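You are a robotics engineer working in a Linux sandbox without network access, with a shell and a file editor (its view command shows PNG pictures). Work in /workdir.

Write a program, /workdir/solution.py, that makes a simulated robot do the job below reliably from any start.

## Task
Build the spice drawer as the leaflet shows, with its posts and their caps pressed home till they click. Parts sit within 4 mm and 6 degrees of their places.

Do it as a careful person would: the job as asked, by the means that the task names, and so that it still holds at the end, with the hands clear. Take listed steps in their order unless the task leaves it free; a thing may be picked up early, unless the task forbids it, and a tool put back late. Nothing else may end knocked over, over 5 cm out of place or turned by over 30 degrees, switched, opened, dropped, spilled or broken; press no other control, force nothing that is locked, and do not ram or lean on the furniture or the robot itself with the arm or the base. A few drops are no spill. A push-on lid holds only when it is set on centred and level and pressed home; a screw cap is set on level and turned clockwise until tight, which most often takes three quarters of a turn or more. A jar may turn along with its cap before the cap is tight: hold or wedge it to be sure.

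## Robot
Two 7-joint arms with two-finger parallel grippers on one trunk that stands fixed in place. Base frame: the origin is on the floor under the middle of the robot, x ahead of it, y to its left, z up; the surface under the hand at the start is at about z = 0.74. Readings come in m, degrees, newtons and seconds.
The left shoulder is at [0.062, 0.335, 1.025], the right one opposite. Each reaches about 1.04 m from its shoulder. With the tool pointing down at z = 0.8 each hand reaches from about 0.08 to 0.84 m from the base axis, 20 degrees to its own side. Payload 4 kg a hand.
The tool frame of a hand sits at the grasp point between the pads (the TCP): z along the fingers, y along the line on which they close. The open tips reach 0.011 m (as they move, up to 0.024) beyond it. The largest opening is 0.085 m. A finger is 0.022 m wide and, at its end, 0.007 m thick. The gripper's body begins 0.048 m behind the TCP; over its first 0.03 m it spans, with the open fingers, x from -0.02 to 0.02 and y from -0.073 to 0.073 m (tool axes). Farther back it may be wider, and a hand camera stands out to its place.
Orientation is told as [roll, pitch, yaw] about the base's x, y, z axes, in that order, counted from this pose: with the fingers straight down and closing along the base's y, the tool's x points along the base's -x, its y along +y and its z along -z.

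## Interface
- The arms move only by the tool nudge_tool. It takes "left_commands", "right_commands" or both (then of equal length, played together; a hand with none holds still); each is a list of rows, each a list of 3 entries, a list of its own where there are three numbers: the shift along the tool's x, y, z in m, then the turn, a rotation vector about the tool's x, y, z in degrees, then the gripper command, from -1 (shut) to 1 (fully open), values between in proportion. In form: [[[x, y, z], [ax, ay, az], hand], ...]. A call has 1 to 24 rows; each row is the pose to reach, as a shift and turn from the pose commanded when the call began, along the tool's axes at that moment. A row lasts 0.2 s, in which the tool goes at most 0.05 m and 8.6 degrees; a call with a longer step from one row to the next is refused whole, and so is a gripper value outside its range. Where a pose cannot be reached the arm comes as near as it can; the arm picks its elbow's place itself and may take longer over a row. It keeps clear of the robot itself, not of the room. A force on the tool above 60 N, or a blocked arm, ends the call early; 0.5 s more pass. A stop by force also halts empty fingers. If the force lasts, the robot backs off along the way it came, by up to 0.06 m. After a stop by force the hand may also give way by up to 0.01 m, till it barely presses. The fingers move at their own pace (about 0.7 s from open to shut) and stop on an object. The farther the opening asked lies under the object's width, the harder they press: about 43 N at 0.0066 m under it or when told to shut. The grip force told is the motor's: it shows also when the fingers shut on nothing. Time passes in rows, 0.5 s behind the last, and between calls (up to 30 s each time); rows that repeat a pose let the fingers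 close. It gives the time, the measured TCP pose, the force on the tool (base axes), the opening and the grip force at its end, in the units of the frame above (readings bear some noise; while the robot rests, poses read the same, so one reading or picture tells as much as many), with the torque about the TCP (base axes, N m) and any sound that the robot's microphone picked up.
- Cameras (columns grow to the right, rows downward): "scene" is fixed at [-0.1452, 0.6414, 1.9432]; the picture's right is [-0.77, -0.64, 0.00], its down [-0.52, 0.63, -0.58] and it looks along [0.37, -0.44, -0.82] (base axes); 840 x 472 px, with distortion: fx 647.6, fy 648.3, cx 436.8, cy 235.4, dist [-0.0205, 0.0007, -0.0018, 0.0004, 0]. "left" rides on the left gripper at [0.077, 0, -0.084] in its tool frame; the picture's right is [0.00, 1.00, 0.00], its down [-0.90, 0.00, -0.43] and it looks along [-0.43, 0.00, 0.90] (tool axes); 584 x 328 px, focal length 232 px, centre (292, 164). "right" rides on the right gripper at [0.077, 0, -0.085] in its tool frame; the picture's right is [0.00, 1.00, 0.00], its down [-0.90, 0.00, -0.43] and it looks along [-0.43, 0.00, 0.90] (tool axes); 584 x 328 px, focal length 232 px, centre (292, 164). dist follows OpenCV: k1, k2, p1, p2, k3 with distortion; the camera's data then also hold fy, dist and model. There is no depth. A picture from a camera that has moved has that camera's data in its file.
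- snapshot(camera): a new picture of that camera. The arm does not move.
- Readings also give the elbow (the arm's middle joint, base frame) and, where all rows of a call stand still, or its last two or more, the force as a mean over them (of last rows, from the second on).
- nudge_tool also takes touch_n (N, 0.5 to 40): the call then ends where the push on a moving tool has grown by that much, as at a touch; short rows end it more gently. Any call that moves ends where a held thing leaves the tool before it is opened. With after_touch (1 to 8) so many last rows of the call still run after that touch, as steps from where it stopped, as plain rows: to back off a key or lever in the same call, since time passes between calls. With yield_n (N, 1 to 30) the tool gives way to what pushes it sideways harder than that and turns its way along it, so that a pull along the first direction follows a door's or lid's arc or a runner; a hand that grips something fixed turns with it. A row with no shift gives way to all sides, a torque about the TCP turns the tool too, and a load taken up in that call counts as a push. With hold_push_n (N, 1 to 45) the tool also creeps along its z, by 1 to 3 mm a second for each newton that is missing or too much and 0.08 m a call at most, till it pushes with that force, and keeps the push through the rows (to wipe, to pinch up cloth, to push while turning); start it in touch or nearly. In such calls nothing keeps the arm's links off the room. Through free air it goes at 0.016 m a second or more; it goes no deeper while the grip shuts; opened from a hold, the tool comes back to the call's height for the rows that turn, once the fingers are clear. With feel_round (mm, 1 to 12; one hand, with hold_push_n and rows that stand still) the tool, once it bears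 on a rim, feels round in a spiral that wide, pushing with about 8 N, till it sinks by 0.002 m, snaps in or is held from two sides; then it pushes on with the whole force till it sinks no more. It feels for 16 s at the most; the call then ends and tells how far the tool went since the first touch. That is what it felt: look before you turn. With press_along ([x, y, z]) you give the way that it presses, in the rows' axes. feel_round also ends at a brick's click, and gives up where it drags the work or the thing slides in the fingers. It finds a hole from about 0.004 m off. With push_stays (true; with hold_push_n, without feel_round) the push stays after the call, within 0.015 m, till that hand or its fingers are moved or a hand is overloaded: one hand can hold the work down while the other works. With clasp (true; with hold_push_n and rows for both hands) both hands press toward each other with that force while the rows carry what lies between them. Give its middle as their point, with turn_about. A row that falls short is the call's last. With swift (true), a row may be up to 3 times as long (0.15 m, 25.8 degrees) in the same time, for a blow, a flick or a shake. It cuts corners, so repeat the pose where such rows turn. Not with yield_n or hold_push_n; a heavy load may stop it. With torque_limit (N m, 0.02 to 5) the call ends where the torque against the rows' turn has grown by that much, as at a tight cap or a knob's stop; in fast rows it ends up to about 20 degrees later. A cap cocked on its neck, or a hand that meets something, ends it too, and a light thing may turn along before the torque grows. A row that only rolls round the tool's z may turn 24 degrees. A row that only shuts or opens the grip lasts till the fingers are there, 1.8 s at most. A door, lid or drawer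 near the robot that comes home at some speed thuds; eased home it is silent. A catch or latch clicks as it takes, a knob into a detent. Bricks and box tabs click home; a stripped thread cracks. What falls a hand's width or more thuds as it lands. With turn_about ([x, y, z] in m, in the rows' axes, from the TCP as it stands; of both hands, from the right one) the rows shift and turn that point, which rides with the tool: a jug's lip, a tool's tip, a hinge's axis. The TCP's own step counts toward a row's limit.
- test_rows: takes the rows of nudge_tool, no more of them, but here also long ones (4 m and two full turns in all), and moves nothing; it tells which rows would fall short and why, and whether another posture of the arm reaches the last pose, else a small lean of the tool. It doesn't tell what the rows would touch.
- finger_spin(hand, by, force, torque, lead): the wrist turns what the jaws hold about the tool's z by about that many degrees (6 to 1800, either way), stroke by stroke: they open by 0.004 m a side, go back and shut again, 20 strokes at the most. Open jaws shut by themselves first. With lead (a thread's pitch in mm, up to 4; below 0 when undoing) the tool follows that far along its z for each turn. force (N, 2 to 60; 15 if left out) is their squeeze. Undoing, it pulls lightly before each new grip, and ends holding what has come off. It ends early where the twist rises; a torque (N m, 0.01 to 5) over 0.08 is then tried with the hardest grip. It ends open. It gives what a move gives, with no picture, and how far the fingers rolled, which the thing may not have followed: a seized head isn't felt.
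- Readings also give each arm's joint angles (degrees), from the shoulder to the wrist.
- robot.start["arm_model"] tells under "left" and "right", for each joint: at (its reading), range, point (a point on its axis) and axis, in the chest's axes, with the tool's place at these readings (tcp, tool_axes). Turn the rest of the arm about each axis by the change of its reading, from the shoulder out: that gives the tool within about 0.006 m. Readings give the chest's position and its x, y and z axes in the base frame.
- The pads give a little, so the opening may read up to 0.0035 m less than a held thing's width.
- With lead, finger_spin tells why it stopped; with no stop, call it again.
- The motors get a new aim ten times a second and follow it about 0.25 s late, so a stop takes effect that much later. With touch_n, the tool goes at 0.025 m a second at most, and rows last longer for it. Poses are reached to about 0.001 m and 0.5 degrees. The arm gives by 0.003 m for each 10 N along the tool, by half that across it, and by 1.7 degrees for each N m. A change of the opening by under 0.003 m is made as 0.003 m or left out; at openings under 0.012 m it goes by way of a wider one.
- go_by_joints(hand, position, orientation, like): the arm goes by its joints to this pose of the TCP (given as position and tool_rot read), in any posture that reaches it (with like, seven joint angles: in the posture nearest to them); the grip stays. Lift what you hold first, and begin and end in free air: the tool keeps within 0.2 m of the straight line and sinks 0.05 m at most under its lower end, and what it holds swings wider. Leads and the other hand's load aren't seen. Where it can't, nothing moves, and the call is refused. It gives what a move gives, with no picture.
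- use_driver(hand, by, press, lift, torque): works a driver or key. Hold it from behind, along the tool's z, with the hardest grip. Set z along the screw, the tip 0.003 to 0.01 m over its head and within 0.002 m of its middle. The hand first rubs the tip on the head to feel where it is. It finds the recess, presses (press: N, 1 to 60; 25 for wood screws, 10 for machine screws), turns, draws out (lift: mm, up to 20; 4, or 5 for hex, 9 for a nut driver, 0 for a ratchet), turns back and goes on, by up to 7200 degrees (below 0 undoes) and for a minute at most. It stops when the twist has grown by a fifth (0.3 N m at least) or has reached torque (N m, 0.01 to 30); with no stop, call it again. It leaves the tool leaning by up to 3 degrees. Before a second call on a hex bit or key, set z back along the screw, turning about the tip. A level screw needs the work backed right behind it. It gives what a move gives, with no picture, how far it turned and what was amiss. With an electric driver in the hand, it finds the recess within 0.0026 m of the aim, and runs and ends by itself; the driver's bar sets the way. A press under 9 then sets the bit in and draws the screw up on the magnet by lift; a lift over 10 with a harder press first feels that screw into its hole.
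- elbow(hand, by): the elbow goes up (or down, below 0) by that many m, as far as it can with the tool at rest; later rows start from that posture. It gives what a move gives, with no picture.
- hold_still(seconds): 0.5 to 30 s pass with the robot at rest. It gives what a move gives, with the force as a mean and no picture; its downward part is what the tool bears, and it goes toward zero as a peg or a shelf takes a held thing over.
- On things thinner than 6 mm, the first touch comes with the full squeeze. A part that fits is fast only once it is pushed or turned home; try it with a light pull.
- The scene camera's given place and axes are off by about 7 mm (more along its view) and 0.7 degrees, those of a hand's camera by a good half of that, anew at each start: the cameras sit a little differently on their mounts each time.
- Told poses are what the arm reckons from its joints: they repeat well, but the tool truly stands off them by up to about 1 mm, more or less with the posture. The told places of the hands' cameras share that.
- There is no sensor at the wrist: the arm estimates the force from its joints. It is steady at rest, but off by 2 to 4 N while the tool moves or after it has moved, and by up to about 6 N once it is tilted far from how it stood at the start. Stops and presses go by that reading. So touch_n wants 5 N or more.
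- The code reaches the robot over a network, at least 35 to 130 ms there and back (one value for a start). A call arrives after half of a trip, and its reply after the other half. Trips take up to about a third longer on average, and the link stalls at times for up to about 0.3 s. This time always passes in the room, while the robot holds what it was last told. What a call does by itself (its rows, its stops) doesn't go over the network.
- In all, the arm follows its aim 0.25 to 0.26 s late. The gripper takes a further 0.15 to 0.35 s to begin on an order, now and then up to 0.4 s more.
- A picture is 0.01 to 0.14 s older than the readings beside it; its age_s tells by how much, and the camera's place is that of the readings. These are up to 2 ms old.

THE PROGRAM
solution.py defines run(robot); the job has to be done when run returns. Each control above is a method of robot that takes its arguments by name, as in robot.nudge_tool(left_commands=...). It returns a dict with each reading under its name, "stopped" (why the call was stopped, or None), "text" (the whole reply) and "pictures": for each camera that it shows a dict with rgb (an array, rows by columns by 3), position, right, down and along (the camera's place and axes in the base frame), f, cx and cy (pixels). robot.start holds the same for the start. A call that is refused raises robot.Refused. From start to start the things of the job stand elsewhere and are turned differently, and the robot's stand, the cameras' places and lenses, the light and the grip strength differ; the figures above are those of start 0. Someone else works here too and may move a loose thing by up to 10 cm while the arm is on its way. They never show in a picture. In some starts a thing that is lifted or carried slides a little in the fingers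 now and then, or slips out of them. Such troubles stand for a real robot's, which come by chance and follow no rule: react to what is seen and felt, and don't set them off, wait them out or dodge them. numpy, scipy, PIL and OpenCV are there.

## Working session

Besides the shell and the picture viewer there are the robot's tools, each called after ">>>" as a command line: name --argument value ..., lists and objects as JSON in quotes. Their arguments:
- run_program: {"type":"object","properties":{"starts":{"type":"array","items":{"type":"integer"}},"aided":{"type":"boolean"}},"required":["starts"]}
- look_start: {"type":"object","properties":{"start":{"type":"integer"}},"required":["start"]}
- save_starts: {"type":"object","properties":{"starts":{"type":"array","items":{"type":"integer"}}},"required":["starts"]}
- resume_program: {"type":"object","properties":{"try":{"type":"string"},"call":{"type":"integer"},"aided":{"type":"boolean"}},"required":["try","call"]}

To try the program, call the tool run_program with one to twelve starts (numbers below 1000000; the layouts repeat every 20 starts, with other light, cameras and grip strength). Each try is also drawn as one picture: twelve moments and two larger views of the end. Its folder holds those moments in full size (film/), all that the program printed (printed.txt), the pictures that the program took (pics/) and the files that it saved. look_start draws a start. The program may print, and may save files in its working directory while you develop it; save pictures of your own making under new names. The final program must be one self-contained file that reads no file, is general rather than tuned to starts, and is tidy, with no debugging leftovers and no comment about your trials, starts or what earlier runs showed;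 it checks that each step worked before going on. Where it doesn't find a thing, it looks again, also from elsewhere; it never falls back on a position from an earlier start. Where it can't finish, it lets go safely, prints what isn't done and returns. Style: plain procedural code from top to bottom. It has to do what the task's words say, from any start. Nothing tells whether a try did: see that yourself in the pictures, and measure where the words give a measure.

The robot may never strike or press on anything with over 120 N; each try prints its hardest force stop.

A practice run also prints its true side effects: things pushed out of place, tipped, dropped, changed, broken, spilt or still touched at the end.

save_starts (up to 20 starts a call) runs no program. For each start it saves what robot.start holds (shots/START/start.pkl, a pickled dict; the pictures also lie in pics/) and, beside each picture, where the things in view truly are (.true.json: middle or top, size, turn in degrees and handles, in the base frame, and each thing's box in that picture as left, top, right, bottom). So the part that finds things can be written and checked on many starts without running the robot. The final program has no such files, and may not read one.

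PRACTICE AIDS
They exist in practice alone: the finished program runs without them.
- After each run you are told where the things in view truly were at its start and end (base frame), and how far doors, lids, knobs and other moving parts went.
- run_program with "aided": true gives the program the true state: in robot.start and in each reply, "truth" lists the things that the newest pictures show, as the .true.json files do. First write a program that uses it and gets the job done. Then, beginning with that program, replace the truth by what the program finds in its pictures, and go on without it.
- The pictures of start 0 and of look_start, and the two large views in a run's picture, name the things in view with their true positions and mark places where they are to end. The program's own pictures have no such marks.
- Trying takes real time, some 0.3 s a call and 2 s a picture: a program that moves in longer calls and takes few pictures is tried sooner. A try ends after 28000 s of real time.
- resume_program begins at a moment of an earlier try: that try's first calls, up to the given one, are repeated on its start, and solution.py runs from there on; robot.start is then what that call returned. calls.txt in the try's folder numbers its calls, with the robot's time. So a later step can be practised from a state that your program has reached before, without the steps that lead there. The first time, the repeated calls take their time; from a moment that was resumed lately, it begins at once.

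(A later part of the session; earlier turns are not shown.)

```bash
cd /workdir; cat src/c_vision.py src/d_finding.py
```

```text
# ---------------------------------------------------------------- pictures


def edge_field(rgb):
    """For each pixel, an edge's normal as (cos, sin) of twice its angle, scaled by its clarity."""
    smooth = cv2.GaussianBlur(np.log(rgb + 25), (0, 0), 0.7)
    across = cv2.Sobel(smooth, cv2.CV_32F, 1, 0) / 8
    down = cv2.Sobel(smooth, cv2.CV_32F, 0, 1) / 8
    xx, xy, yy = (across * across).sum(2), (across * down).sum(2), (down * down).sum(2)
    floor = max(10 * np.median(xx + yy), 0.025 ** 2)
    return np.dstack([xx - yy, 2 * xy]) / (xx + yy + floor)[..., None]


def make_view(hand, picture):
    told = np.eye(4)
    axes = np.column_stack([picture["right"], picture["down"], picture["along"]])
    told[:3, :3], told[:3, 3] = Rotation.from_matrix(axes).as_matrix(), picture["position"]
    rgb = np.asarray(picture["rgb"], np.float32)
    world.last_view[hand] = SimpleNamespace(
        hand=hand, told=told, focal=picture["f"], centre=np.array([picture["cx"], picture["cy"]]) - 0.5,
        rgb=rgb, edges=edge_field(rgb), tool=measured(hand),
        hands=[(measured(each), hand_boxes(opening_of(each))[:11 if each == hand else None])
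               for each in HANDS])
    return world.last_view[hand]


def take_view(hand):
    return make_view(hand, world.robot.snapshot(camera=hand)["pictures"][hand])


def camera_of(view):
    return view.told @ world.camera_fix[view.hand]


def project(view, points):
    """Pixels of points, and their depths."""
    local = transform(inverse(camera_of(view)), points)
    depth = np.maximum(local[:, 2], MM)
    return local[:, :2] / depth[:, None] * view.focal + view.centre, depth


def sample(image, pixels, interpolation=cv2.INTER_LINEAR):
    return cv2.remap(image, pixels.astype(np.float32), None, interpolation)


def in_picture(view, pixels, margin=3):
    height, width = view.rgb.shape[:2]
    return ((pixels > margin) & (pixels < [width - 1 - margin, height - 1 - margin])).all(-1)


def hidden(view, points, blockers):
    """Which points lie behind one of the blockers (pose, boxes) or behind a hand."""
    result = np.zeros(len(points), bool)
    for place, boxes in [*blockers, *view.hands]:
        into = inverse(place)
        start = transform(into, points)
        ray = transform(into, camera_of(view)[:3, 3]) - start + 1e-9
        low = (boxes[:, 0] + 0.1 * MM - start[:, None]) / ray[:, None]
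        high = (boxes[:, 1] - 0.1 * MM - start[:, None]) / ray[:, None]
        enter, leave = np.minimum(low, high).max(2), np.maximum(low, high).min(2)
        result |= ((enter < leave) & (leave > 0.004) & (enter < 1)).any(1)
    return result


def visible_edges(view, bodies, blockers):
    """The edge points of the bodies (shape, pose) that the view shows, with their directions."""
    points = np.vstack([transform(place, shape.points) for shape, place in bodies])
    directions = np.vstack([shape.directions @ place[:3, :3].T for shape, place in bodies])
    rays = points - camera_of(view)[:3, 3]
    rays /= np.linalg.norm(rays, axis=1, keepdims=True)
    pixels, depth = project(view, points)
    keep = in_picture(view, pixels) & (depth > 0.02) & (np.abs((rays * directions).sum(1)) < 0.985)
    points, directions = points[keep], directions[keep]
    keep = ~hidden(view, points, [*blockers, *((place, shape.boxes) for shape, place in bodies)])
    return points[keep], directions[keep]


def edge_geometry(view, points, directions, frame):
    """Pixels and normals of edge points, and how the pixels follow a small move of the frame."""
    pixels, depth = project(view, points)
    axes = camera_of(view)[:3, :3].T
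    slope = (pixels - view.centre) / view.focal
    follow_point = (axes[:2] - slope[:, :, None] * axes[2]) * (view.focal / depth)[:, None, None]
    tangents = np.einsum("nij,nj->ni", follow_point, directions)
    tangents /= np.linalg.norm(tangents, axis=1, keepdims=True)
    by_shift = follow_point @ frame[:3, :3]
    by_turn = np.cross(transform(inverse(frame), points)[:, None], by_shift) * np.pi / 180
    return pixels, tangents[:, ::-1] * [1, -1], np.concatenate([by_shift, by_turn], axis=2)


def edge_support(view, pixels, normals):
    """How clearly the picture has an edge with that normal there, from -1 to 1."""
    field = sample(view.edges, pixels)
    return (field[..., 0] * (normals[:, 0] ** 2 - normals[:, 1] ** 2)
            + field[..., 1] * 2 * normals[:, 0] * normals[:, 1])


def edge_offsets(view, pixels, normals, radius):
    """How far along its normal the nearest clear edge lies from each pixel, and a weight."""
    steps = np.arange(-radius - 1, radius + 1.01, 0.5)
    line = pixels[:, None] + steps[:, None] * normals[:, None]
    tangents = (normals[:, ::-1] * [1, -1])[:, None]
    profile = sum(sample(view.rgb, line + side * tangents, cv2.INTER_CUBIC) for side in (-1, 0, 1))
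    slope = np.linalg.norm(profile[:, 2:] - profile[:, :-2], axis=2)
    before, here, after = slope[:, :-2], slope[:, 1:-1], slope[:, 2:]
    support = edge_support(view, line[:, 2:-2].transpose(1, 0, 2), normals).T
    merit = (here >= before) & (here >= after)
    merit = merit * np.maximum(support, 0) * np.exp(-0.5 * (steps[2:-2] / radius) ** 2) * here ** 0.5
    rows, best = np.arange(len(pixels)), merit.argmax(1)
    before, here, after = before[rows, best], here[rows, best], after[rows, best]
    offsets = steps[2:-2][best] + 0.25 * (before - after) / np.minimum(before - 2 * here + after, -1e-6)
    return np.clip(offsets, -radius, radius), np.maximum(support[rows, best], 0) * (merit[rows, best] > 0)


def moved_by(frame, step):
    """The motion in the base frame that moves frame by step (shift and turn along its axes)."""
    return frame @ pose(step[:3], step[3:]) @ inverse(frame)


def sweep(bodies, frame, views, blockers, spans, count):
    """Distinct steps of the frame, within the spans, that put many edge points on edges."""
    seen = [(view, *visible_edges(view, bodies, blockers)) for view in views]
    seen = [(view, *edge_geometry(view, points, directions, frame))
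            for view, points, directions in seen if len(points)]
    if not seen or not any(spans):
        return []
    pace = np.sqrt(np.vstack([(jacobian ** 2).sum(1) for *_, jacobian in seen]).mean(0))
    sizes = np.ceil(np.array(spans) * pace / 1.1)
    while np.prod(2 * sizes + 1) > 20000:
        sizes = np.ceil(sizes * 0.9 - 0.3 * (sizes > 1))
    axes = [np.linspace(-span, span, int(2 * size + 1)) for span, size in zip(spans, sizes)]
    steps = np.stack(np.meshgrid(*axes), axis=-1).reshape(-1, 6).astype(np.float32)
    total = np.zeros(len(steps))
    for view, pixels, normals, jacobian in seen:
        shifts = (steps @ jacobian.reshape(-1, 6).T.astype(np.float32)).reshape(len(steps), -1, 2)
        total += edge_support(view, shifts + pixels.astype(np.float32), normals).sum(1)
    peaks = []
    for _ in range(count):
        peaks.append(steps[total.argmax()].astype(float))
        total[np.linalg.norm((steps - peaks[-1]) * pace, axis=1) < 2.5] = -np.inf
    return peaks


def refine(bodies, frame, views, blockers, first, spread):
    """Move the bodies by a first step of the frame, then onto the nearest edges, held by spread."""
    motion = moved_by(frame, first)
    bodies, frame = [(shape, motion @ place) for shape, place in bodies], motion @ frame
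    seen = [(view, *visible_edges(view, bodies, blockers)) for view in views]
    seen = [entry for entry in seen if len(entry[1])]
    stiffness, step, hits = np.diag(1 / np.array(spread) ** 2), np.zeros(6), []
    for radius in (2.5, 2, 1.5, 1.5, 1.5):
        matrix, vector, hits, now = stiffness.copy(), -stiffness @ step, [], moved_by(frame, step)
        for view, points, directions in seen:
            pixels, normals, jacobian = edge_geometry(
                view, transform(now, points), directions @ now[:3, :3].T, now @ frame)
            offsets, weights = edge_offsets(view, pixels, normals, radius)
            hits += list((weights > 0.25) & (np.abs(offsets) < 0.9))
            weights = weights / (1 + (offsets / (0.35 * radius)) ** 2)
            rows = np.einsum("ni,nij->nj", normals, jacobian)
            matrix += rows.T @ (rows * weights[:, None])
            vector += rows.T @ (offsets * weights)
        step = step + np.linalg.solve(matrix, vector)
    return SimpleNamespace(motion=moved_by(frame, step) @ motion, share=sum(hits) / max(len(hits), 1),
                           count=len(hits), merit=sum(hits) - 0.35 * len(hits))


def fit(bodies, frame, views, blockers, spans, spread, guesses=2):
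    """The motion that makes the edges of the bodies (shape, pose) match the views.

    The frame is searched within the spans, but a match away from where the bodies are
    thought to be has to be clearly better. Also tells the share of edge points on edges.
    """
    near = refine(bodies, frame, views, blockers, np.zeros(6), spread)
    near.merit += 3 + 0.03 * near.count
    others = [refine(bodies, frame, views, blockers, step, spread)
              for step in sweep(bodies, frame, views, blockers, spans, guesses)]
    return max([near, *others], key=lambda result: result.merit)


def fit_camera(hand, views, bottom):
    """Find how the camera sits on its mount, together with the pose of the bottom it sees."""
    shape = SHAPES["bottom"]
    stiffness = np.diag(1 / np.array([6 * MM] * 3 + [0.7] * 3 + [0.05, 0.05, 1e-6, 1e-3, 1e-3, 10]) ** 2)
    for radius in (10, 8, 6, 4, 3, 2, 1.5, 1.5, 1.5):
        fix = world.camera_fix[hand]
        matrix, hits = stiffness.copy(), []
        vector = -stiffness @ np.concatenate([fix[:3, 3], turn_of(fix), np.zeros(6)])
        for view in views:
            points, directions = visible_edges(view, [(shape, bottom)], [])
            top = transform(inverse(bottom), points)[:, 2] > -0.1 * MM
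            if not top.any():
                continue
            pixels, normals, by_bottom = edge_geometry(view, points[top], directions[top], bottom)
            by_camera = -edge_geometry(view, points[top], directions[top], camera_of(view))[2]
            offsets, weights = edge_offsets(view, pixels, normals, radius)
            hits.append((weights > 0.25) & (np.abs(offsets) < 0.6))
            weights = weights / (1 + (offsets / (0.3 * radius)) ** 2)
            rows = np.einsum("ni,nij->nj", normals, np.concatenate([by_camera, by_bottom], axis=2))
            matrix += rows.T @ (rows * weights[:, None])
            vector += rows.T @ (offsets * weights)
        step = np.linalg.solve(matrix, vector)
        world.camera_fix[hand] = fix @ pose(step[:3], step[3:6])
        bottom = bottom @ pose(step[6:9], step[9:])
    return bottom, np.concatenate(hits).mean() if hits else 0.0


# ---------------------------------------------------------------- finding the parts

TABLE_Z, MAT_Z, RACK_Z = 0.740, 0.743, 0.744
FLOORS = TABLE_Z, RACK_Z, MAT_Z + 16 * MM
CELL = 2 * MM
COUNTS = {"post": 4, "front": 1, "back": 1, "long divider": 1, "side": 2, "short divider": 3,
          "long rail": 2, "short rail": 2, "cap": 4}
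COLOURS = {  # against the white of the bottom: log of brightness, log of red over blue
    "bottom": (0, 0), "post": (-0.3, -0.05), "front": (-0.5, -0.3), "back": (-0.55, 0.72),
    "side": (-0.55, 0.72), "short divider": (-1.05, 0.5), "long divider": (-1.05, 0.5),
    "long rail": (0, -0.05), "short rail": (0, -0.05), "cap": (-1.3, -0.1), "table": (-0.3, 0.3)}


def new_part(kind, place):
    return SimpleNamespace(kind=kind, shape=SHAPES[kind], place=place, built=False)


def blockers_but(*parts):
    return [(part.place, part.shape.boxes) for part in world.parts
            if not any(part is other for other in parts)]


def likeness(kind, colours, tolerance=0.6):
    logs = np.log(colours + 0.02)
    brightness, warmth = COLOURS[kind]
    return np.exp(-0.5 * ((logs.mean(-1) - brightness) / tolerance) ** 2
                  - 0.5 * ((logs[..., 0] - logs[..., 2] - warmth) / 0.18) ** 2)


def top_view(views, height, region):
    """The views laid onto a level plane: their mean edge field and colour, and their weight."""
    size = np.round((region[1] - region[0]) / (4 * CELL)).astype(int)
    coarse = np.stack(np.meshgrid(*map(np.arange, size)), axis=-1).reshape(-1, 2) * 4 + 1.5
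    coarse = np.column_stack([coarse * CELL + region[0], np.full(len(coarse), height)])
    plane = np.array([[CELL, 0, region[0, 0]], [0, CELL, region[0, 1]], [0, 0, height], [0, 0, 1]])
    total = np.zeros((*4 * size[::-1], 6), np.float32)
    for view in views:
        camera = camera_of(view)
        pixels, depth = project(view, coarse)
        weight = 0.027 * (camera[2, 3] - height) / np.linalg.norm(coarse - camera[:3, 3], axis=1) ** 4
        near = in_picture(view, pixels, 8) & (depth > 0.02) & (weight > 0.08)
        if not near.any():
            continue
        near[near] = ~hidden(view, coarse[near], blockers_but())
        weight = (np.minimum(weight, 1) * near).reshape(size[::-1]).astype(np.float32)
        weight = cv2.resize(cv2.erode(weight, np.ones((2, 2))), None, fx=4, fy=4)[..., None]
        lens = np.diag([view.focal, view.focal, 1.0])
        lens[:2, 2] = view.centre
        flat = cv2.warpPerspective(view.rgb, lens @ inverse(camera)[:3] @ plane, tuple(4 * size),
                                   flags=cv2.INTER_LINEAR | cv2.WARP_INVERSE_MAP)
        total += weight * np.dstack([edge_field(flat), flat / world.white[view.hand], 0 * weight + 1])
    weight = total[..., 5:]
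    return total[..., :2] / (weight + 0.2), total[..., 2:5] / (weight + 1e-6), weight[..., 0]


def likely_places(kind, rest, views, region):
    """Where the top of a part that rests this way shows its outline and colour, best first."""
    shape = SHAPES[kind]
    points, directions = transform(rest, shape.points), shape.directions @ rest[:3, :3].T
    level = np.abs(directions[:, 2]) < 0.1
    level &= points[:, 2] > points[level, 2].max() - MM
    edges, colours, _ = top_view(views, points[level, 2].max(), region)
    rim, slants = points[level, :2], np.arctan2(directions[level, 1], directions[level, 0])
    middle, half = rim.mean(0), np.ptp(rim, axis=0) / 2
    face = middle + (rim - middle) * np.where(half < 4 * MM, 0, 0.7)
    outermost = np.abs(rim - middle) > half - MM
    around = (rim + 6 * MM * np.sign(rim - middle) * outermost)[outermost.any(1)]
    radius = int(np.linalg.norm(around, axis=1).max() / CELL) + 2
    maps = np.pad(np.dstack([edges, likeness(kind, colours)]), [(radius, radius)] * 2 + [(0, 0)])
    best = np.zeros(edges.shape[:2], np.float32)
    best_yaw = best.copy()
    for yaw in np.arange(0, np.pi, min(2 / radius, 0.15)):
        into_cells = np.array([[np.cos(yaw), np.sin(yaw)], [-np.sin(yaw), np.cos(yaw)]]) / CELL
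        template = np.zeros((2 * radius + 1, 2 * radius + 1, 3), np.float32)
        for spots, channel, values in ((rim, 0, -np.cos(2 * (slants + yaw))),
                                       (rim, 1, -np.sin(2 * (slants + yaw))),
                                       (face, 2, 0.7), (around, 2, -0.35)):
            columns, rows = np.round(spots @ into_cells + radius).astype(int).T
            np.add.at(template, (rows, columns, channel), values / len(spots))
        score = cv2.matchTemplate(maps, template, cv2.TM_CCORR)
        best_yaw[score > best], best = yaw, np.maximum(best, score)
    places = []
    while best.max() > 0.4 and len(places) < 16:
        row, column = np.unravel_index(best.argmax(), best.shape)
        cell, yaw = np.array([column, row]), best_yaw[row, column]
        places.append((best.max(), flat_pose(*region[0] + cell * CELL, 0, np.degrees(yaw)) @ rest))
        reach = 0.6 * radius * np.array([np.cos(yaw), np.sin(yaw)])
        cv2.line(best, np.int32(cell - reach), np.int32(cell + reach), 0, 12)
    return places


def nearest_views(views, point, count=8):
    views = [view for view in views if in_picture(view, project(view, point[None])[0], -40)[0]]
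    return sorted(views, key=lambda view: np.linalg.norm(view.told[:3, 3] - point))[:count]


def refit(part, views, spans, *ignored):
    """Correct a loose part's pose; spans are along it, across it, up, and about the vertical."""
    middle = middle_of(part)
    radius = np.linalg.norm(part.shape.high - part.shape.low) / 2
    frame = flat_pose(*middle, yaw_of(part.place))
    result = fit([(part.shape, part.place)], frame, nearest_views(views, middle), blockers_but(part, *ignored),
                 [*spans[:3], 0, 0, np.degrees(spans[3] / radius)], [3 * MM, 3 * MM, MM if spans[2] else 1e-5, 0.01, 0.01, 3])
    result.place = result.motion @ part.place
    return result


def overlaps(part, other):
    points = transform(inverse(other.place) @ part.place, part.shape.outline)
    return (box_distance(points, other.shape.hull + [[-2 * MM], [2 * MM]]).min(1) < 0).mean() > 0.1


def find_parts(kind, count, views, region, rests, floors):
    """Add up to so many parts of a kind to the known ones, and tell which."""
    places = [entry for rest in rests for entry in likely_places(kind, rest, views, region)]
    found = []
    for score, place in sorted(places, key=lambda entry: -entry[0]):
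        if len(found) == count:
            break
        if any(overlaps(new_part(kind, place), other) for other in world.parts):
            continue
        middle = flat_pose(*transform(place, (SHAPES[kind].low + SHAPES[kind].high) / 2 * [1, 0, 1]))
        turns = (0, 180) if kind in ("front", "back") or place[2, 2] < 0.9 else (0,)
        fits = [refit(new_part(kind, moved_by(middle, np.array([0, 0, 0, 0, 0, turn])) @ place), views,
                      np.array([6, 2, 3, 2]) * MM) for turn in turns]
        best = max(fits, key=lambda result: result.share)
        debug(kind, score, best.share, best.count, best.place[:3, 3], yaw_of(best.place))
        if best.share > 0.45:
            low = transform(best.place, SHAPES[kind].outline)[:, 2].min()
            floor = min(floors, key=lambda height: abs(height - low))
            found.append(new_part(kind, raised(best.place, floor - low)))
            world.parts.append(found[-1])
    return found


def upright(kind):
    """How a part stands at the start: rails and caps on the table, the others in racks."""
    floor = TABLE_Z if kind in ("long rail", "short rail", "cap") else MAT_Z
    return pose((0, 0, floor - SHAPES[kind].low[2]))


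def rests(kind):
    """All the ways in which a part can stand or lie on the table."""
    turns = {"post": [(0, 90, 0)], "front": [(90, 0, 0), (-90, 0, 0)], "back": [(90, 0, 0), (-90, 0, 0)]}
    lying = [pose(turn=turn) for turn in turns.get(kind, [(90, 0, 0)])]
    corners = SHAPES[kind].outline
    return [upright(kind)] + [raised(each, TABLE_Z - transform(each, corners)[:, 2].min()) for each in lying]


def region_round(point, reach):
    return np.array([point[:2] - reach, point[:2] + reach])


def looking_at(point, distance, heading, tilt):
    """The tool pose whose camera looks at the point."""
    tool = tool_pose((0, 0, 0), heading, tilt)
    return shifted(tool, point - tool[:3, :3] @ (CAMERA_IN_TOOL + distance * CAMERA_VIEW))


def look_from(hand, tool):
    """Take a view from this pose, or from as near to it as the arm reaches with ease."""
    for _ in range(15):
        if strain_at(hand, tool) < 3:
            break
        way = world.arms[hand][0] + [0.35, 0, 0] - tool[:3, 3]
        tool = shifted(tool, 0.02 * way * [1, 1, 0] / np.linalg.norm(way[:2]))
    travel(hand, tool)
    return take_view(hand)


def go_to_rest(hand):
    travel(hand, tool_pose((0.33, 0.5 * SIDE[hand], 1.08), -110 * SIDE[hand], 0))


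def find_bottom(hand):
    for x, y in (0.58, 0), (0.5, 0.15), (0.5, -0.15), (0.68, -0.1), (0.68, 0.1):
        point = np.array([x, y, TABLE_Z])
        view = look_from(hand, looking_at(point, 0.4, -90 * SIDE[hand], 25))
        for score, place in likely_places("bottom", upright("bottom"), [view], region_round(point, 0.36))[:1]:
            debug("bottom", score, place[:3, 3], yaw_of(place))
            if score > 0.7:
                return place, view
    raise Trouble("the drawer's bottom is not in sight")


def white_of(views, bottom):
    spots = transform(bottom, np.array([[0.06 * a, 0.04 * b, 0] for a, b in CORNERS]))
    return np.median([sample(view.rgb, project(view, spots)[0][None]) for view in views], axis=(0, 1, 2))


def survey(hand):
    """Look at the bottom from all round and over the hand's half of the table; calibrate."""
    bottom, view = find_bottom(hand)
    middle, side, views = bottom[:3, 3], SIDE[hand], [view]
    for distance, heading, tilt in (0.3, 130, 0), (0.3, 180, 0), (0.36, 90, 45), (0.3, 40, 10), (
            0.32, 0, 45), (0.25, -20, 20):
        views.append(look_from(hand, looking_at(middle, distance, -heading * side, tilt)))
    for x, y in [(0.12, y) for y in (0.05, 0.2, 0.35, 0.5)] + [(-0.15, y) for y in (0.5, 0.35, 0.2, 0.05)]:
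        views.append(look_from(hand, looking_at(middle + [x, y * side, 0], 0.35, -30 * side, 25)))
    go_to_rest(hand)
    bottom = fit_camera(hand, views[:7], bottom)[0]
    bottom, share = fit_camera(hand, views, bottom)
    world.white[hand] = white_of(views[:7], bottom)
    debug(hand, share, bottom[:3, 3], yaw_of(bottom), world.camera_fix[hand][:3, 3] * 1e3)
    return bottom, views


def map_table(views, region):
    """Find the bare stretches of the table, and the leaflet that leans behind the bottom."""
    colours, weight = top_view(views, TABLE_Z, region)[1:]
    logs = np.log(cv2.GaussianBlur(colours, (0, 0), 1) + 0.02)
    rough = np.linalg.norm(cv2.morphologyEx(logs, cv2.MORPH_GRADIENT, np.ones((3, 3))), axis=2) > 0.2
    bare = (likeness("table", colours, 1.5) > 0.5) & ~rough & (weight > 0.2)
    specks = cv2.connectedComponentsWithStats(np.uint8(~bare))
    bare |= specks[2][specks[1], cv2.CC_STAT_AREA] < 60
    world.room = cv2.distanceTransform(np.pad(np.uint8(bare), 1), cv2.DIST_L2, 5)[1:-1, 1:-1] * CELL
    world.region = region

    paper = np.uint8((likeness("bottom", colours, 1.5) > 0.5) & (weight > 0.1))
    bottom = world.parts[0]
    outline = np.int32((transform(bottom.place, bottom.shape.outline)[:, :2] - region[0]) / CELL)
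    cv2.fillConvexPoly(paper, cv2.convexHull(outline), 0)
    paper[:, :int(outline[:, 0].mean())] = 0
    paper = cv2.morphologyEx(paper, cv2.MORPH_OPEN, np.ones((11, 11)))
    rows = np.flatnonzero(paper.any(1))
    if len(rows) < 50:
        return
    edge = np.column_stack([paper[rows].argmax(1), rows]) * CELL + region[0]
    quarter = len(edge) // 4
    steps = edge[quarter:] - edge[:-quarter]
    frame = flat_pose(0, 0, TABLE_Z, -np.degrees(np.median(np.arctan2(steps[:, 0], steps[:, 1]))))
    edge = edge @ frame[:2, :2]
    foot = np.median(edge[:, 0])
    along = edge[np.abs(edge[:, 0] - foot) < 12 * MM, 1]
    up, along = (each.ravel() for each in np.meshgrid(
        np.arange(0, 0.32, 0.012), np.arange(along.min() - 0.01, along.max() + 0.02, 0.012)))
    world.fixed.append(transform(frame, np.column_stack([foot + 0.45 * up, along, 0.008 + 0.9 * up])))
```

```bash
cd /workdir; cat src/e_planning.py
```

```text
# ---------------------------------------------------------------- planning

SAFE_Z = 0.87  # above everything that stands on the table
CAP_SEAT = 81.5


def slot(x, y, z=0, yaw=0):
    return flat_pose(x * MM, y * MM, z * MM, yaw)


STEPS = [  # the leaflet's steps, with the places in the bottom's frame; the front is at -y
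    ("post", [slot(a * HOLE_X, b * HOLE_Y) for a, b in CORNERS]),
    ("front", [slot(0, -HOLE_Y)]),
    ("back", [slot(0, HOLE_Y, yaw=180)]),
    ("side", [slot(a * HOLE_X, 0, yaw=90) for a in (-1, 1)]),
    ("short divider", [slot(a * PITCH, 0, yaw=90) for a in (-1, 0, 1)]),
    ("long divider", [slot(0, 0)]),
    ("long rail", [slot(0, b * HOLE_Y, 66) for b in (-1, 1)]),
    ("short rail", [slot(a * HOLE_X, 0, 66, 90) for a in (-1, 1)]),
    ("cap", [slot(a * HOLE_X, b * HOLE_Y, CAP_SEAT) for a, b in CORNERS]),
]


def turns_alike(kind):
    """The turns about the vertical that leave a part as it is."""
    count = {"post": 4, "cap": 4, "front": 1, "back": 1}.get(kind, 2)
    return [pose(turn=(0, 0, 360 * index / count)) for index in range(count)]


def cloud_below(points):
    """The points and all below them: what a hand can meet that comes from above."""
    drops = np.arange(0, points[:, 2].max() - TABLE_Z, 8 * MM)
    cloud = (points - drops[:, None, None] * [0, 0, 1]).reshape(-1, 3)
    return cloud[cloud[:, 2] > TABLE_Z]


def obstacles(parts):
    clouds = [cloud_below(transform(part.place, part.shape.outline)) for part in parts]
    return np.vstack([np.zeros((0, 3)), *clouds, *world.fixed])


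def rack_under(part):
    """Points on the rack that holds a post or panel."""
    half = part.shape.high[0] / MM
    rack = [box(21, 21, (0, 22))] if part.kind == "post" else [
        box(half - 20, 20, (0, 4)), *(box((a * (half - 46), a * (half - 30)), 20, (0, 24)) for a in (-1, 1))]
    foot = flat_pose(*part.place[:2, 3], TABLE_Z, yaw_of(part.place))
    return cloud_below(transform(foot, box_edges(rack, shares_for_touching)[0]))


def clearance(tool, opening, cloud):
    points = transform(inverse(tool), cloud)
    points = points[(np.abs(points[:, :2]) < [0.125, 0.095]).all(1) & (points[:, 2] < 0.04)]
    return box_distance(points, hand_boxes(opening)).min() if len(points) else 0.015


def lowest_of_hand(tool, opening):
    corners = box_edges(hand_boxes(opening), lambda length: np.arange(2.0))[0]
    return transform(tool, corners)[:, 2].min()


def aloft(tool, grasp):
    """The tool raised until the part in its grasp is above everything else."""
    return raised(tool, SAFE_Z - transform(tool @ inverse(grasp.tool), grasp.shape.outline)[:, 2].min())


def grasps_on(part):
    """Ways to take a part from above: the tool in the part's frame, the width, and a cost."""
    axes = [part.place[:3, index] for index in range(3) if abs(part.place[2, index]) < 0.7]
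    body = np.array([part.shape.low, part.shape.high])
    if part.kind in ("front", "back"):
        body = LONG_WALL
    corners = transform(part.place, body)
    middle, (floor, top) = corners.mean(0), sorted(corners[:, 2])
    grasps = []
    for along, across in (axes, axes[::-1]):
        length, width = (abs((corners[1] - corners[0]) @ axis) for axis in (along, across))
        if width > 0.07:
            continue
        offsets = [each for each in (0, 32.5, -32.5, 55, -55) if abs(each) * MM < 0.3 * length]
        depths = {"post": [36], "front": [21]}.get(part.kind, [32, 24, 17] if top - floor > 0.04 else [24])
        for way, offset, depth, tilt in product((along, -along), offsets, depths, range(-45, 56, 10)):
            lean = np.radians(tilt)
            tip = max(top - depth * MM, floor + 2 * MM) + FINGER_HALF_WIDTH * abs(np.sin(lean))
            forward = offset * MM + np.tan(lean) * (top - tip) / 2
            tool = tool_pose([*(middle + forward * way)[:2], tip], np.degrees(np.arctan2(*way[1::-1])), tilt)
            tool = inverse(part.place) @ tool @ pose((0, 0, -finger_reach(width)))
            cost = ((offset - 5) / 60) ** 2 + (depths[0] - depth) / 20
            grasps.append(SimpleNamespace(tool=tool, width=width, cost=cost, shape=part.shape))
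    return grasps


def pose_cost(hand, tool, grasp, best_tilt):
    """How awkward it is for the arm to bring the tool down to this pose."""
    tilt = np.degrees(np.arctan2(tool[2, 0], -tool[2, 2]))
    if abs(tilt) > 60 or abs(tool[2, 1]) > 0.3:
        return np.inf
    strain = strain_at(hand, tool)
    if np.isfinite(strain):
        strain = max(strain, strain_at(hand, aloft(tool, grasp)))
    return strain + ((tilt - best_tilt) / 35) ** 2 + max(-tilt, 0) / 10


def room_for(tool, grasp, cloud):
    """The opening with which the hand fits in here, and a cost for a tight fit."""
    for margin in (8 * MM, 4 * MM):
        gap = clearance(tool, grasp.width + 2 * margin, cloud)
        if gap > 3 * MM and lowest_of_hand(tool, grasp.width + 2 * margin) > TABLE_Z + MM:
            return grasp.width + 2 * margin, max(1 - gap / (10 * MM), 0) + (8 * MM - margin) / (4 * MM)
    return None, np.inf


def fingers_fit(grasp):
    """Whether nothing but the pads meets the part itself."""
    own = transform(inverse(grasp.tool), grasp.shape.outline)
    distances = box_distance(own, hand_boxes(grasp.width + MM))
    return distances[:, :2].min() > 0 and distances[:, 2:].min() > 0.4 * MM


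def leaning(tool, width, lean):
    """The tool rolled about the finger tips; the fingers right the part as they close."""
    tips = pose((0, 0, finger_reach(width)))
    return raised(tool @ tips @ pose(turn=(lean, 0, 0)) @ inverse(tips),
                  (width / 2 + 15 * MM) * abs(np.sin(np.radians(lean))))


def pick_options(part):
    """The grasps that the arms can reach, each with its hand."""
    options = []
    leans = (0, -12, 12) if "rail" in part.kind else (0,)
    for hand, grasp, lean in product(HANDS, grasps_on(part), leans):
        source = leaning(part.place @ grasp.tool, grasp.width, lean)
        cost = grasp.cost + abs(lean) / 3 + pose_cost(hand, source, grasp, 10)
        if cost < 12:
            options.append(SimpleNamespace(hand=hand, grasp=grasp, lean=lean, source=source, cost=cost))
    return options


def plan_move(part, target, cloud, options=None):
    """The cheapest way for one hand to take a part to the target, or None."""
    best_tilt = 10 if part.kind in ("post", "cap") else 15
    plans = []
    for option, turn in product(pick_options(part) if options is None else options, turns_alike(part.kind)):
        tool = target @ turn @ option.grasp.tool
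        cost = option.cost + pose_cost(option.hand, tool, option.grasp, best_tilt)
        if cost < 14:
            cost += gap_between(option.source, tool)[1] / 360
            plans.append(SimpleNamespace(**{**vars(option), "cost": cost}, turn=turn))
    best = None
    for plan in sorted(plans, key=lambda plan: plan.cost):
        if best and plan.cost > best.cost:
            break
        if not fingers_fit(plan.grasp):
            continue
        plan.opening, at_source = room_for(plan.source, plan.grasp, cloud)
        if plan.opening:
            plan.release, at_target = room_for(target @ plan.turn @ plan.grasp.tool, plan.grasp, cloud)
            plan.cost += at_source + at_target
            if plan.release and (not best or plan.cost < best.cost):
                best = plan
    return best


def loose(kind=None):
    return [part for part in world.parts if not part.built and kind in (None, part.kind)]


def all_but(part):
    return [other for other in world.parts if other is not part]


def best_plan(part, targets, cloud):
    options = pick_options(part)
    plans = [plan for target in targets if (plan := plan_move(part, target, cloud, options))]
    return min(plans, key=lambda plan: plan.cost, default=None)


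def cost_later(part):
    """What it will cost to build a part in, once the steps before it are done."""
    order = [kind for kind, _ in STEPS]
    step = order.index(part.kind)
    others = [new_part(kind, world.site @ place) for kind, places in STEPS[:step] for place in places]
    others += [other for other in loose() if order.index(other.kind) >= step and other is not part]
    bottom = new_part("bottom", world.site)
    own = transform(inverse(world.site) @ part.place, part.shape.outline)
    if box_distance(own, bottom.shape.hull).min() < 8 * MM:
        return np.inf
    targets = [world.site @ place for place in STEPS[step][1]]
    plan = best_plan(part, targets, obstacles([bottom, *others]))
    return plan.cost if plan else np.inf


def room_under(shape, place):
    """How far the part would be from all that is not bare table."""
    cells = np.int32((transform(place, shape.outline[::5])[:, :2] - world.region[0]) / CELL)
    cells = np.clip(cells, 0, np.array(world.room.shape[::-1]) - 1)
    return world.room[cells[:, 1], cells[:, 0]].min()


def plan_parking(part, targets):
    """A spot on the table that the part can be taken to, and easily on to a target from."""
    cloud = obstacles(all_but(part))
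    drawer = [new_part(kind, world.site @ place) for kind, places in STEPS[:1] + STEPS[6:8] for place in places]
    later = np.vstack([cloud, obstacles(drawer)])
    spots = np.argwhere(world.room[::20, ::20] > 0.02)[:, ::-1] * 20 * CELL + world.region[0]
    effort = np.linalg.norm(spots - part.place[:2, 3], axis=1) + np.linalg.norm(
        np.abs(spots) - [0.48, 0.3], axis=1)
    options, best, tried = pick_options(part), None, 0
    for spot, yaw in product(spots[effort.argsort()], range(0, 360 // len(turns_alike(part.kind)), 45)):
        place = flat_pose(*spot, TABLE_Z - part.shape.low[2], yaw)
        near = transform(inverse(place), later[np.linalg.norm(later[:, :2] - spot, axis=1) < 0.2])
        if room_under(part.shape, place) < 12 * MM or (
                len(near) and box_distance(near, part.shape.hull).min() < 30 * MM):
            continue
        first = plan_move(part, place, cloud, options)
        second = first and best_plan(new_part(part.kind, place), targets, later)
        if second and (not best or first.cost + second.cost < best[0]):
            best = first.cost + second.cost, place, first
        tried += 1
        if tried > 300 or best and best[0] < min(option.cost for option in options) + 1 + tried / 10:
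            break
    return best and best[1:]


def choose_site():
    """Where the drawer has to be for all walls to be in reach: as near as can be to where it is."""
    bottom = world.parts[0]
    walls = [(part, pick_options(part), places) for kind, places in STEPS[1:4] for part in loose(kind)[:1]]
    cloud = obstacles([part for part in loose() if part.shape.high[2] > 0.03])
    sites = []
    for pull, turn in sorted(product((0, 15, 30, 44), (0, -5, 5, -10, 10)),
                             key=lambda move: move[0] + 5 * abs(move[1])):
        site = shifted(bottom.place, (-pull * MM, 0, 0)) @ pose(turn=(0, 0, turn))
        if sites and box_distance(transform(inverse(site), cloud), bottom.shape.hull).min() < 8 * MM:
            continue
        plans = [plan_move(part, site @ place, cloud[:0], options)
                 for part, options, places in walls for place in places]
        costs = [plan.cost if plan else 20 for plan in plans]
        sites.append((sum(costs), site))
        if max(costs, default=0) < 2.5:
            return site
    return min(sites, key=lambda entry: entry[0])[1]


def arm_points(hand, tool):
    """Points along the arm that holds its tool so."""
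    shoulder, lengths = world.arms[hand]
    wrist = tool[:3, 3] - lengths[2] * tool[:3, 2]
    elbow = (shoulder + wrist) / 2 + [0, 0.1 * SIDE[hand], 0.25]
    return np.vstack([np.linspace(elbow, wrist, 6), np.linspace(wrist, tool[:3, 3], 6),
                      transform(tool, CAMERA_IN_TOOL)])


def blur_from(hand, tool, part, worker):
    """How vaguely the camera of this tool would show how the part sits in the worker's fingers."""
    last = world.last_view[hand]
    view = SimpleNamespace(**vars(last))
    view.told = tool @ inverse(last.tool) @ last.told
    view.hands = [(tool, hand_boxes(WIDE_OPEN)[:11]), (worker, hand_boxes(opening_of(OTHER[hand])))]
    points, directions = visible_edges(view, [(part.shape, part.place)], blockers_but(part))
    if len(points) < 20:
        return np.inf
    _, normals, jacobian = edge_geometry(view, points, directions, worker)
    rows = np.einsum("ni,nij->nj", normals, jacobian)[:, [0, 2, 4]] * [1, 1, 1 / np.radians(part.shape.high.max())]
    return np.sqrt(len(part.shape.points) * np.trace(np.linalg.inv(rows.T @ rows + np.eye(3)))) / (5 * MM)


def arm_gap(hand, tool):
    """How far the arm would be from the other one."""
    others = arm_points(OTHER[hand], world.aim[OTHER[hand]])
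    return np.linalg.norm(arm_points(hand, tool)[:, None] - others, axis=2).min()


def watching_poses(hand, part):
    """Where the free hand can watch the other one at work, best first."""
    middle, worker, choices = middle_of(part), world.aim[OTHER[hand]], []
    for bearing, (out, up), lean, heading in product(
            range(0, 360, 30), ((0.21, 0.15), (0.28, 0.17), (0.26, 0.26)), (25, 50), range(0, 360, 45)):
        stand = flat_pose(*middle, bearing) @ pose((out, 0, up), (0, lean, 0))
        tool = stand @ tool_pose((0, 0, 0), heading, 10) @ pose(-CAMERA_IN_TOOL)
        if tool[2, 3] < SAFE_Z + 0.02 or tool[0, 3] < 0.2 or (gap := arm_gap(hand, tool)) < 0.16:
            continue
        if (strain := strain_at(hand, tool)) < 1.5:
            crossing = max((middle[1] - stand[1, 3]) * SIDE[hand], 0)
            choices.append((blur_from(hand, tool, part, worker) + strain / 2 + 5 * crossing + 10 * max(0.2 - gap, 0)
                            + gap_between(world.aim[hand], tool)[1] / 300, tool))
    cloud = obstacles(world.parts)
    for cost, tool in sorted(choices, key=lambda choice: choice[0])[:30]:
        way = line_to(world.aim[hand], tool, 0.05)
        if np.isfinite(cost) and clearance(tool, opening_of(hand), cloud) > 0.014 and all(
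                arm_gap(hand, step) > 0.14 for step in way[len(way) // 3:]):
            debug("  watch", cost, tool[:3, 3])
            yield tool
```

```bash
cd /workdir; cat src/f_handling.py src/g_main.py
```

```text
# ---------------------------------------------------------------- handling

GUIDES = {  # how far above its seat a part meets each thing that guides it, in mm
    "post": [12], "front": [92], "back": [92], "side": [92], "short divider": [66, 59],
    "long divider": [66, 58, 29], "long rail": [26], "short rail": [26], "cap": [92 - CAP_SEAT]}
NUDGES = [  # along and across the part in mm, and about the vertical in mm at its ends
    (0, 0, 0), (0, 0, 0), (0, 1, 0), (0, -1, 0), (1, 0, 0), (-1, 0, 0), (0, 0, 1), (0, 0, -1),
    (1.5, 1.5, 0), (-1.5, -1.5, 0), (1.5, -1.5, 0), (-1.5, 1.5, 0), (0, 2.2, 0), (0, -2.2, 0)]


def use_hand(hand):
    if world.busy not in (None, hand):
        go_to_rest(world.busy)
    world.busy = hand


def rise(hand, height):
    """Straight up, until the TCP is at this height."""
    if height > world.aim[hand][2, 3]:
        move(hand, raised(world.aim[hand], height - world.aim[hand][2, 3]), 0.02)


def beside(hand, tool):
    """A pose from which the camera sees the side of what is under the tool."""
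    choices = [shifted(tool, side * 0.08 * tool[:3, 1] + [0, 0, 0.02]) for side in (-1, 1)]
    return min(choices, key=lambda choice: min(strain_at(hand, choice), 20) + 5 * choice[0, 3])


def confirm(part, views):
    result = refit(part, views, np.array([8, 5, 0, 4]) * MM)
    newest = refit(new_part(part.kind, result.place), views[-1:], np.zeros(4), part)
    debug("  confirm", part.kind, result.share, result.count, (result.place[:3, 3] - part.place[:3, 3]) * 1e3)
    if result.share < 0.4 or newest.count > 20 and newest.share < 0.3:
        debug("NOTE gone", result.share, newest.share)
        raise Trouble(f"the {part.kind} is not where it was")
    part.place = result.place


def fit_drawer(view, near, spread):
    built = [part for part in world.parts if part.built]
    result = fit([(part.shape, part.place) for part in built], near, [view], blockers_but(*built),
                 [5 * MM, 5 * MM, 0, 0, 0, 1.5], spread, 1)
    debug("  drawer", view.hand, result.share, result.count, (result.motion @ near - near)[:3, 3] * 1e3, turn_of(result.motion))
    if result.share < 0.35:
        raise Trouble("the drawer is not where it was")
    return result.motion


def move_drawer(motion):
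    for part in world.parts:
        if part.built:
            part.place = motion @ part.place


def refit_drawer(view, near):
    """Correct the drawer's pose to what this view shows."""
    move_drawer(fit_drawer(view, near, [3 * MM, 3 * MM, 1e-5, 1e-3, 1e-3, 1]))


def side_view(hand, near):
    """A view of the watching hand, with its camera's pose corrected to agree with the drawer."""
    view = take_view(hand)
    view.told = inverse(fit_drawer(view, near, [3 * MM, 3 * MM, MM, 0.1, 0.1, 1])) @ view.told
    return view


def check_grip(hand, grasp):
    if not grasp.width - 3.5 * MM < opening_of(hand) < grasp.width + 2 * MM:
        raise Trouble("the fingers do not hold the part")


def pick(part, plan):
    hand, grasp = plan.hand, plan.grasp
    use_hand(hand)
    set_fingers(hand, plan.opening)
    above = aloft(plan.source, grasp)
    views = [look_from(hand, beside(hand, above))]
    confirm(part, views)
    travel(hand, above)
    views.append(take_view(hand))
    confirm(part, views)
    source = leaning(part.place @ grasp.tool, grasp.width, plan.lean)
    over = transform(part.place, part.shape.outline)[:, 2].max() + 35 * MM - source[2, 3]
    if not move(hand, raised(source, over), 0.005, touch=9):
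        raise Trouble(f"something is in the way of the {part.kind}")
    confirm(part, views + [take_view(hand)])
    source = leaning(part.place @ grasp.tool, grasp.width, plan.lean)
    move(hand, raised(source, over))
    if not move(hand, raised(source, 8 * MM), 0.004, touch=9):
        raise Trouble(f"something is in the way of the {part.kind}")
    if not move(hand, source, 0.003, touch=7):
        move(hand, raised(world.aim[hand], 2.5 * MM + measured(hand)[2, 3] - world.aim[hand][2, 3]))
    set_fingers(hand, SHUT)
    check_grip(hand, grasp)
    miss = inverse(source) @ measured(hand)
    grasp.tool = grasp.tool @ pose(miss[:3, 3] * [1, 0, 1], turn_of(miss) * [0, 1, 0])
    debug("  gripped", opening_of(hand) * 1e3, miss[:3, 3] * 1e3, turn_of(miss), force_on(hand))
    world.held = part, plan, part.place
    rise(hand, above[2, 3])
    check_grip(hand, grasp)


def fit_hold(part, plan, views, along, up, pitch):
    """Correct the part's pose in the fingers, searching so far in the plane of the pads."""
    tool = measured(plan.hand)
    pads = flat_pose(*transform(tool, np.array([0, 0, 8 * MM])), heading_of(tool))
    result = fit([(part.shape, part.place)], pads, views, blockers_but(part), [along, 0, up, 0, pitch, 0],
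                 [2 * MM, 0.5 * MM, 2 * MM, 0.3, 0.5, 0.2], 5)
    step = inverse(pads) @ result.motion @ pads
    debug("  hold", result.share, result.count, step[:3, 3] * 1e3, turn_of(step))
    part.place = result.motion @ part.place
    plan.grasp.tool = inverse(part.place) @ tool
    return result.share


def look_at_hold(part, plan, near, guided=False):
    """See with both cameras where the drawer is and how the part sits in the fingers."""
    check_grip(plan.hand, plan.grasp)
    part.place = measured(plan.hand) @ inverse(plan.grasp.tool)
    own = take_view(plan.hand)
    refit_drawer(own, near)
    side = side_view(OTHER[plan.hand], near)
    fit_hold(part, plan, [side], 0 if guided else 10 * MM, 10 * MM, 7)
    if fit_hold(part, plan, [own, side], 0 if guided else 3 * MM, 3 * MM, 1.5) < 0.35:
        raise Trouble(f"the {part.kind} has shifted in the fingers")
    note("hold", part)


def start_watching(hand, part):
    for tool in watching_poses(hand, part):
        try:
            return travel(hand, tool)
        except Trouble:
            go_to_rest(hand)
    raise Trouble("the free hand finds no place to look from")


def sink(hand, height, touch):
    """Straight down until the TCP is at this height or meets something. Tells how far off it ends."""
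    for _ in range(2):
        move(hand, raised(world.aim[hand], height - measured(hand)[2, 3]), 0.003, touch)
        debug("  sunk", (measured(hand)[2, 3] - height) * 1e3, force_on(hand), world.reading[hand + "_moment"])
        if measured(hand)[2, 3] - height < 2.5 * MM:
            break
    return measured(hand)[2, 3] - height


def misfit(part, target):
    """How far the part's corners are from where they should be."""
    corners = np.array(list(product(*zip(part.shape.low, part.shape.high))))
    return np.linalg.norm(transform(part.place, corners) - transform(target, corners), axis=1).max()


def lower(part, plan, place, nudge):
    """Bring the part down its guides, looking behind each one. Tells whether it reached its seat."""
    hand, bottom, guides = plan.hand, world.parts[0], np.array(GUIDES[part.kind]) * MM
    for _ in range(4):
        hover = raised(bottom.place @ place, guides[0] + 9 * MM)
        if not move(hand, hover @ plan.grasp.tool, 0.005, touch=9):
            raise Trouble(f"something is in the way of the {part.kind}")
        look_at_hold(part, plan, bottom.place @ place)
        if misfit(part, raised(bottom.place @ place, guides[0] + 9 * MM)) < 3 * MM:
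            break
    along, across, turn = np.array(nudge) * MM
    target = bottom.place @ place @ pose((along, across, 0), (0, 0, np.degrees(turn / max(part.shape.high[0], 0.05))))
    move(hand, raised(target, guides[0] + 3 * MM) @ plan.grasp.tool)
    debug("  line")
    for level in [*np.maximum(guides - 6.5 * MM, 3 * MM), 0]:
        touch = 8 if level > guides[0] - 10 * MM else 12
        left = sink(hand, (target @ plan.grasp.tool)[2, 3] + level - MM * (level == 0), touch)
        if part.kind in ("post", "cap"):
            return left < 2.5 * MM
        look_at_hold(part, plan, target, guided=True)
        debug("  level", level * 1e3, left * 1e3, misfit(part, raised(target, level)) * 1e3)
        if misfit(part, raised(target, level)) > 3.5 * MM:
            return False
    return True


def press(hand):
    """Push straight down, harder and harder, until it clicks."""
    spot = measured(hand)[:3, 3]
    for _ in range(24):
        if world.clicked or force_on(hand)[2] > 50:
            break
        drift = (measured(hand)[:3, 3] - spot) * [1, 1, 0]
        move(hand, shifted(world.aim[hand], -0.7 * drift - [0, 0, 2.5 * MM]))
        debug("  press", (measured(hand)[:3, 3] - spot) * 1e3, force_on(hand), world.clicked)
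    move(hand, measured(hand))
    return world.clicked


def let_go(plan):
    hand = plan.hand
    set_fingers(hand, plan.release)
    world.held = None
    rise(hand, aloft(world.aim[hand], plan.grasp)[2, 3])


def insert(part, plan, place):
    """Carry the part to its place in the drawer, and set it in."""
    hand, watcher = plan.hand, OTHER[plan.hand]
    bottom, place = world.parts[0], place @ plan.turn
    clear = (GUIDES[part.kind][0] + 9) * MM
    travel(hand, aloft(bottom.place @ place @ plan.grasp.tool, plan.grasp))
    check_grip(hand, plan.grasp)
    part.place = raised(bottom.place @ place, clear)
    start_watching(watcher, part)
    look_at_hold(part, plan, bottom.place @ place)
    world.clicked = False
    for nudge in NUDGES:
        if lower(part, plan, place, nudge) and (part.kind not in ("post", "cap") or press(hand)):
            break
        rise(hand, (bottom.place @ place @ plan.grasp.tool)[2, 3] + clear)
    else:
        raise Trouble(f"the {part.kind} does not go in")
    last = inverse(bottom.place @ place) @ measured(hand) @ inverse(plan.grasp.tool)
    let_go(plan)
    own = take_view(hand)
    part.place = bottom.place @ place
    refit_drawer(own, part.place)
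    play = np.array([0, 0, 0] if part.kind in ("post", "cap") else [3, 0.6, 0]) * MM
    part.place = bottom.place @ place @ pose(np.clip(last[:3, 3], -play, play))
    result = refit(part, [own, side_view(watcher, part.place)], np.array([0, 1, 4, 1]) * MM)
    miss = inverse(bottom.place @ place) @ result.place
    debug("  placed", part.kind, result.share, result.count, miss[:3, 3] * 1e3, turn_of(miss), last[:3, 3] * 1e3)
    if result.share < 0.3 or np.abs(miss[1:3, 3]).max() > 3.5 * MM:
        raise Trouble(f"the {part.kind} does not sit in its place")
    part.place = bottom.place @ place @ pose(np.clip(miss[:3, 3], -play, play))
    part.built = True
    note("placed", part)
    go_to_rest(watcher)


def set_down(part, plan, place):
    hand, place = plan.hand, place @ plan.turn
    travel(hand, aloft(place @ plan.grasp.tool, plan.grasp))
    check_grip(hand, plan.grasp)
    seat = place @ plan.grasp.tool
    move(hand, raised(seat, world.aim[hand][2, 3] - seat[2, 3]))
    if not move(hand, raised(seat, 8 * MM), 0.005, touch=9):
        raise Trouble("the table is not clear there")
    move(hand, raised(seat, -2 * MM), 0.002, touch=5)
    move(hand, raised(world.aim[hand], measured(hand)[2, 3] - world.aim[hand][2, 3]))
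    let_go(plan)
    part.place = place


def park(part, targets):
    found = plan_parking(part, targets)
    if not found:
        raise Trouble(f"the {part.kind} cannot be reached")
    place, plan = found
    debug("park", part.kind, plan.hand, plan.cost, part.place[:2, 3], place[:2, 3], yaw_of(place))
    pick(part, plan)
    set_down(part, plan, place)


def pull_drawer():
    """Draw the bottom to its site by one of its posts."""
    bottom = world.parts[0]
    posts = [part for part in world.parts if part.built and part.kind == "post"]
    motion = world.site @ inverse(bottom.place)
    plans = [(plan, post) for post in posts
             if (plan := plan_move(post, motion @ post.place, obstacles(all_but(post))))]
    plan, post = min(plans, key=lambda entry: entry[0].cost + 5 * entry[1].place[0, 3])
    hand = plan.hand
    use_hand(hand)
    set_fingers(hand, plan.opening)
    refit_drawer(look_from(hand, aloft(plan.source, plan.grasp)), post.place)
    source = post.place @ plan.grasp.tool
    if not move(hand, source, 0.005, touch=9):
        raise Trouble("something is in the way of the post")
    set_fingers(hand, SHUT)
    start = measured(hand)
    for step in line_to(world.aim[hand], world.site @ inverse(bottom.place) @ source, 0.008):
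        move(hand, step, 0.002)
        debug("  pull", (measured(hand) - start)[:3, 3] * 1e3, turn_of(measured(hand) @ inverse(start)), force_on(hand), world.reading[hand + "_moment"])
        if np.linalg.norm(force_on(hand)) > 30:
            break
    move(hand, measured(hand))
    motion = measured(hand) @ inverse(start)
    moved = motion @ post.place
    motion = flat_pose(*moved[:2, 3], post.place[2, 3], yaw_of(moved)) @ inverse(post.place)
    for part in [bottom, *posts]:
        part.place = motion @ part.place
    let_go(plan)
    refit_drawer(take_view(hand), post.place)
    world.site = bottom.place


# ---------------------------------------------------------------- the job


def take_stock():
    """Find the bottom, all parts, and what else is on the table."""
    go_to_rest("left")
    views = []
    for hand in HANDS[::-1]:
        place, seen = survey(hand)
        views += seen
    if place[0, 1] < 0:
        place = place @ pose(turn=(0, 0, 180))
    world.parts.append(new_part("bottom", place))
    world.parts[0].built = True
    region = place[:2, 3] + [[-0.32, -0.72], [0.4, 0.72]]
    for kind, count in COUNTS.items():
        floors = [TABLE_Z] if kind in ("long rail", "short rail", "cap") else [TABLE_Z, RACK_Z]
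        for part in find_parts(kind, count, views, region, [upright(kind)], floors):
            if part.place[2, 3] + part.shape.low[2] > MAT_Z:
                world.fixed.append(rack_under(part))
    map_table(views, region)


def clear_site(kinds):
    """Park the parts that the growing drawer would be in the way of."""
    for part in loose():
        distance = box_distance(transform(inverse(world.site) @ part.place, part.shape.outline),
                                SHAPES["bottom"].hull).min()
        if part.kind in kinds and distance < 0.1 and cost_later(part) > 3.5:
            park(part, [world.site @ place for place in dict(STEPS)[part.kind]])


def fitted_place(kind, place):
    """The dividers follow the ribs, wherever the front and the back have come to sit."""
    if "divider" not in kind:
        return place
    into = inverse(world.parts[0].place)
    front, back = ((into @ part.place)[0, 3] for part in world.parts if part.kind in ("front", "back"))
    turn = -np.degrees((back - front) / (2 * HOLE_Y * MM)) * (kind == "short divider")
    return shifted(place, ((front + back) / 2, 0, 0)) @ pose(turn=(0, 0, turn))


def look_again(point):
    """Look closely at the table round a point, and bring the list of loose parts up to date."""
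    hand = "left" if point[1] > 0 else "right"
    use_hand(hand)
    set_fingers(hand, WIDE_OPEN)
    spot = np.array([*point[:2], TABLE_Z])
    views = [look_from(hand, looking_at(spot + [0.07 * a, 0.07 * b, 0], 0.32, -30 * SIDE[hand], 25))
             for a, b in CORNERS]
    for part in loose():
        if np.linalg.norm(middle_of(part)[:2] - point[:2]) < 0.18:
            try:
                confirm(part, views)
            except Trouble:
                world.parts = all_but(part)
    for kind, count in COUNTS.items():
        if missing := count - sum(part.kind == kind for part in world.parts):
            for part in find_parts(kind, missing, views, region_round(spot, 0.28), rests(kind), FLOORS):
                debug("NOTE found", kind, part.place[:3, 3], part.place[2, :3], yaw_of(part.place))


def build_in(kind, place):
    place = fitted_place(kind, place)
    target = world.parts[0].place @ place
    if not loose(kind):
        raise Trouble(f"no {kind} is in sight")
    plans = [(plan, part) for part in loose(kind)
             if (plan := plan_move(part, target, obstacles(all_but(part))))]
    if not plans:
        park(loose(kind)[0], [target])
        return build_in(kind, place)
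    plan, part = min(plans, key=lambda entry: entry[0].cost + 0.3 * (entry[0].hand != world.busy))
    debug("BUILD", kind, plan.hand, plan.cost, part.place[:2, 3], "to", target[:2, 3], "heading", heading_of(plan.source),
          "tilt", np.degrees(np.arctan2(plan.source[2, 0], -plan.source[2, 2])), plan.grasp.tool[:3, 3] * 1e3, plan.opening, plan.release)
    pick(part, plan)
    insert(part, plan, place)


def start_up(robot):
    vars(world).update(robot=robot, reading=robot.start, clicked=False, parts=[], fixed=[], busy=None, held=None)
    world.aim = {hand: measured(hand) for hand in HANDS}
    world.asked = {hand: WIDE_OPEN for hand in HANDS}
    world.arms = {hand: arm_geometry(robot.start, hand) for hand in HANDS}
    world.camera_fix = {hand: np.eye(4) for hand in HANDS}
    world.white = {hand: np.float32([175, 158, 140]) for hand in HANDS}


def is_filled(kind, place):
    target = world.parts[0].place @ place
    return any(part.built and part.kind == kind and gap_between(part.place, target)[0] < 0.02 for part in world.parts)


def recover():
    hand = world.busy
    if world.held and opening_of(hand) > world.held[1].grasp.width - 3.5 * MM:
        raise RuntimeError("still holding")
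    world.held = None
    set_fingers(hand, 0.04)
    rise(hand, 0.97)
    point = measured(hand)[:3, 3]
    go_to_rest(OTHER[hand])
    look_again(point)


def assemble():
    for kind, places in STEPS:
        if kind == "front" and gap_between(world.site, world.parts[0].place)[0] > 0.01:
            pull_drawer()
        for place in sorted(places, key=lambda place: -(world.site @ place)[0, 3]):
            for attempt in range(3):
                if is_filled(kind, place):
                    break
                checkpoint()
                try:
                    build_in(kind, place)
                except Trouble as trouble:
                    debug("TROUBLE", str(trouble))
                    recover()
            if not is_filled(kind, place):
                raise Trouble("stuck at " + kind)
    go_to_rest(world.busy)


def job():
    take_stock()
    world.site = choose_site()
    debug("site", (world.site - world.parts[0].place)[:3, 3], yaw_of(world.site))
    clear_site(list(COUNTS)[1:])
    assemble()
```

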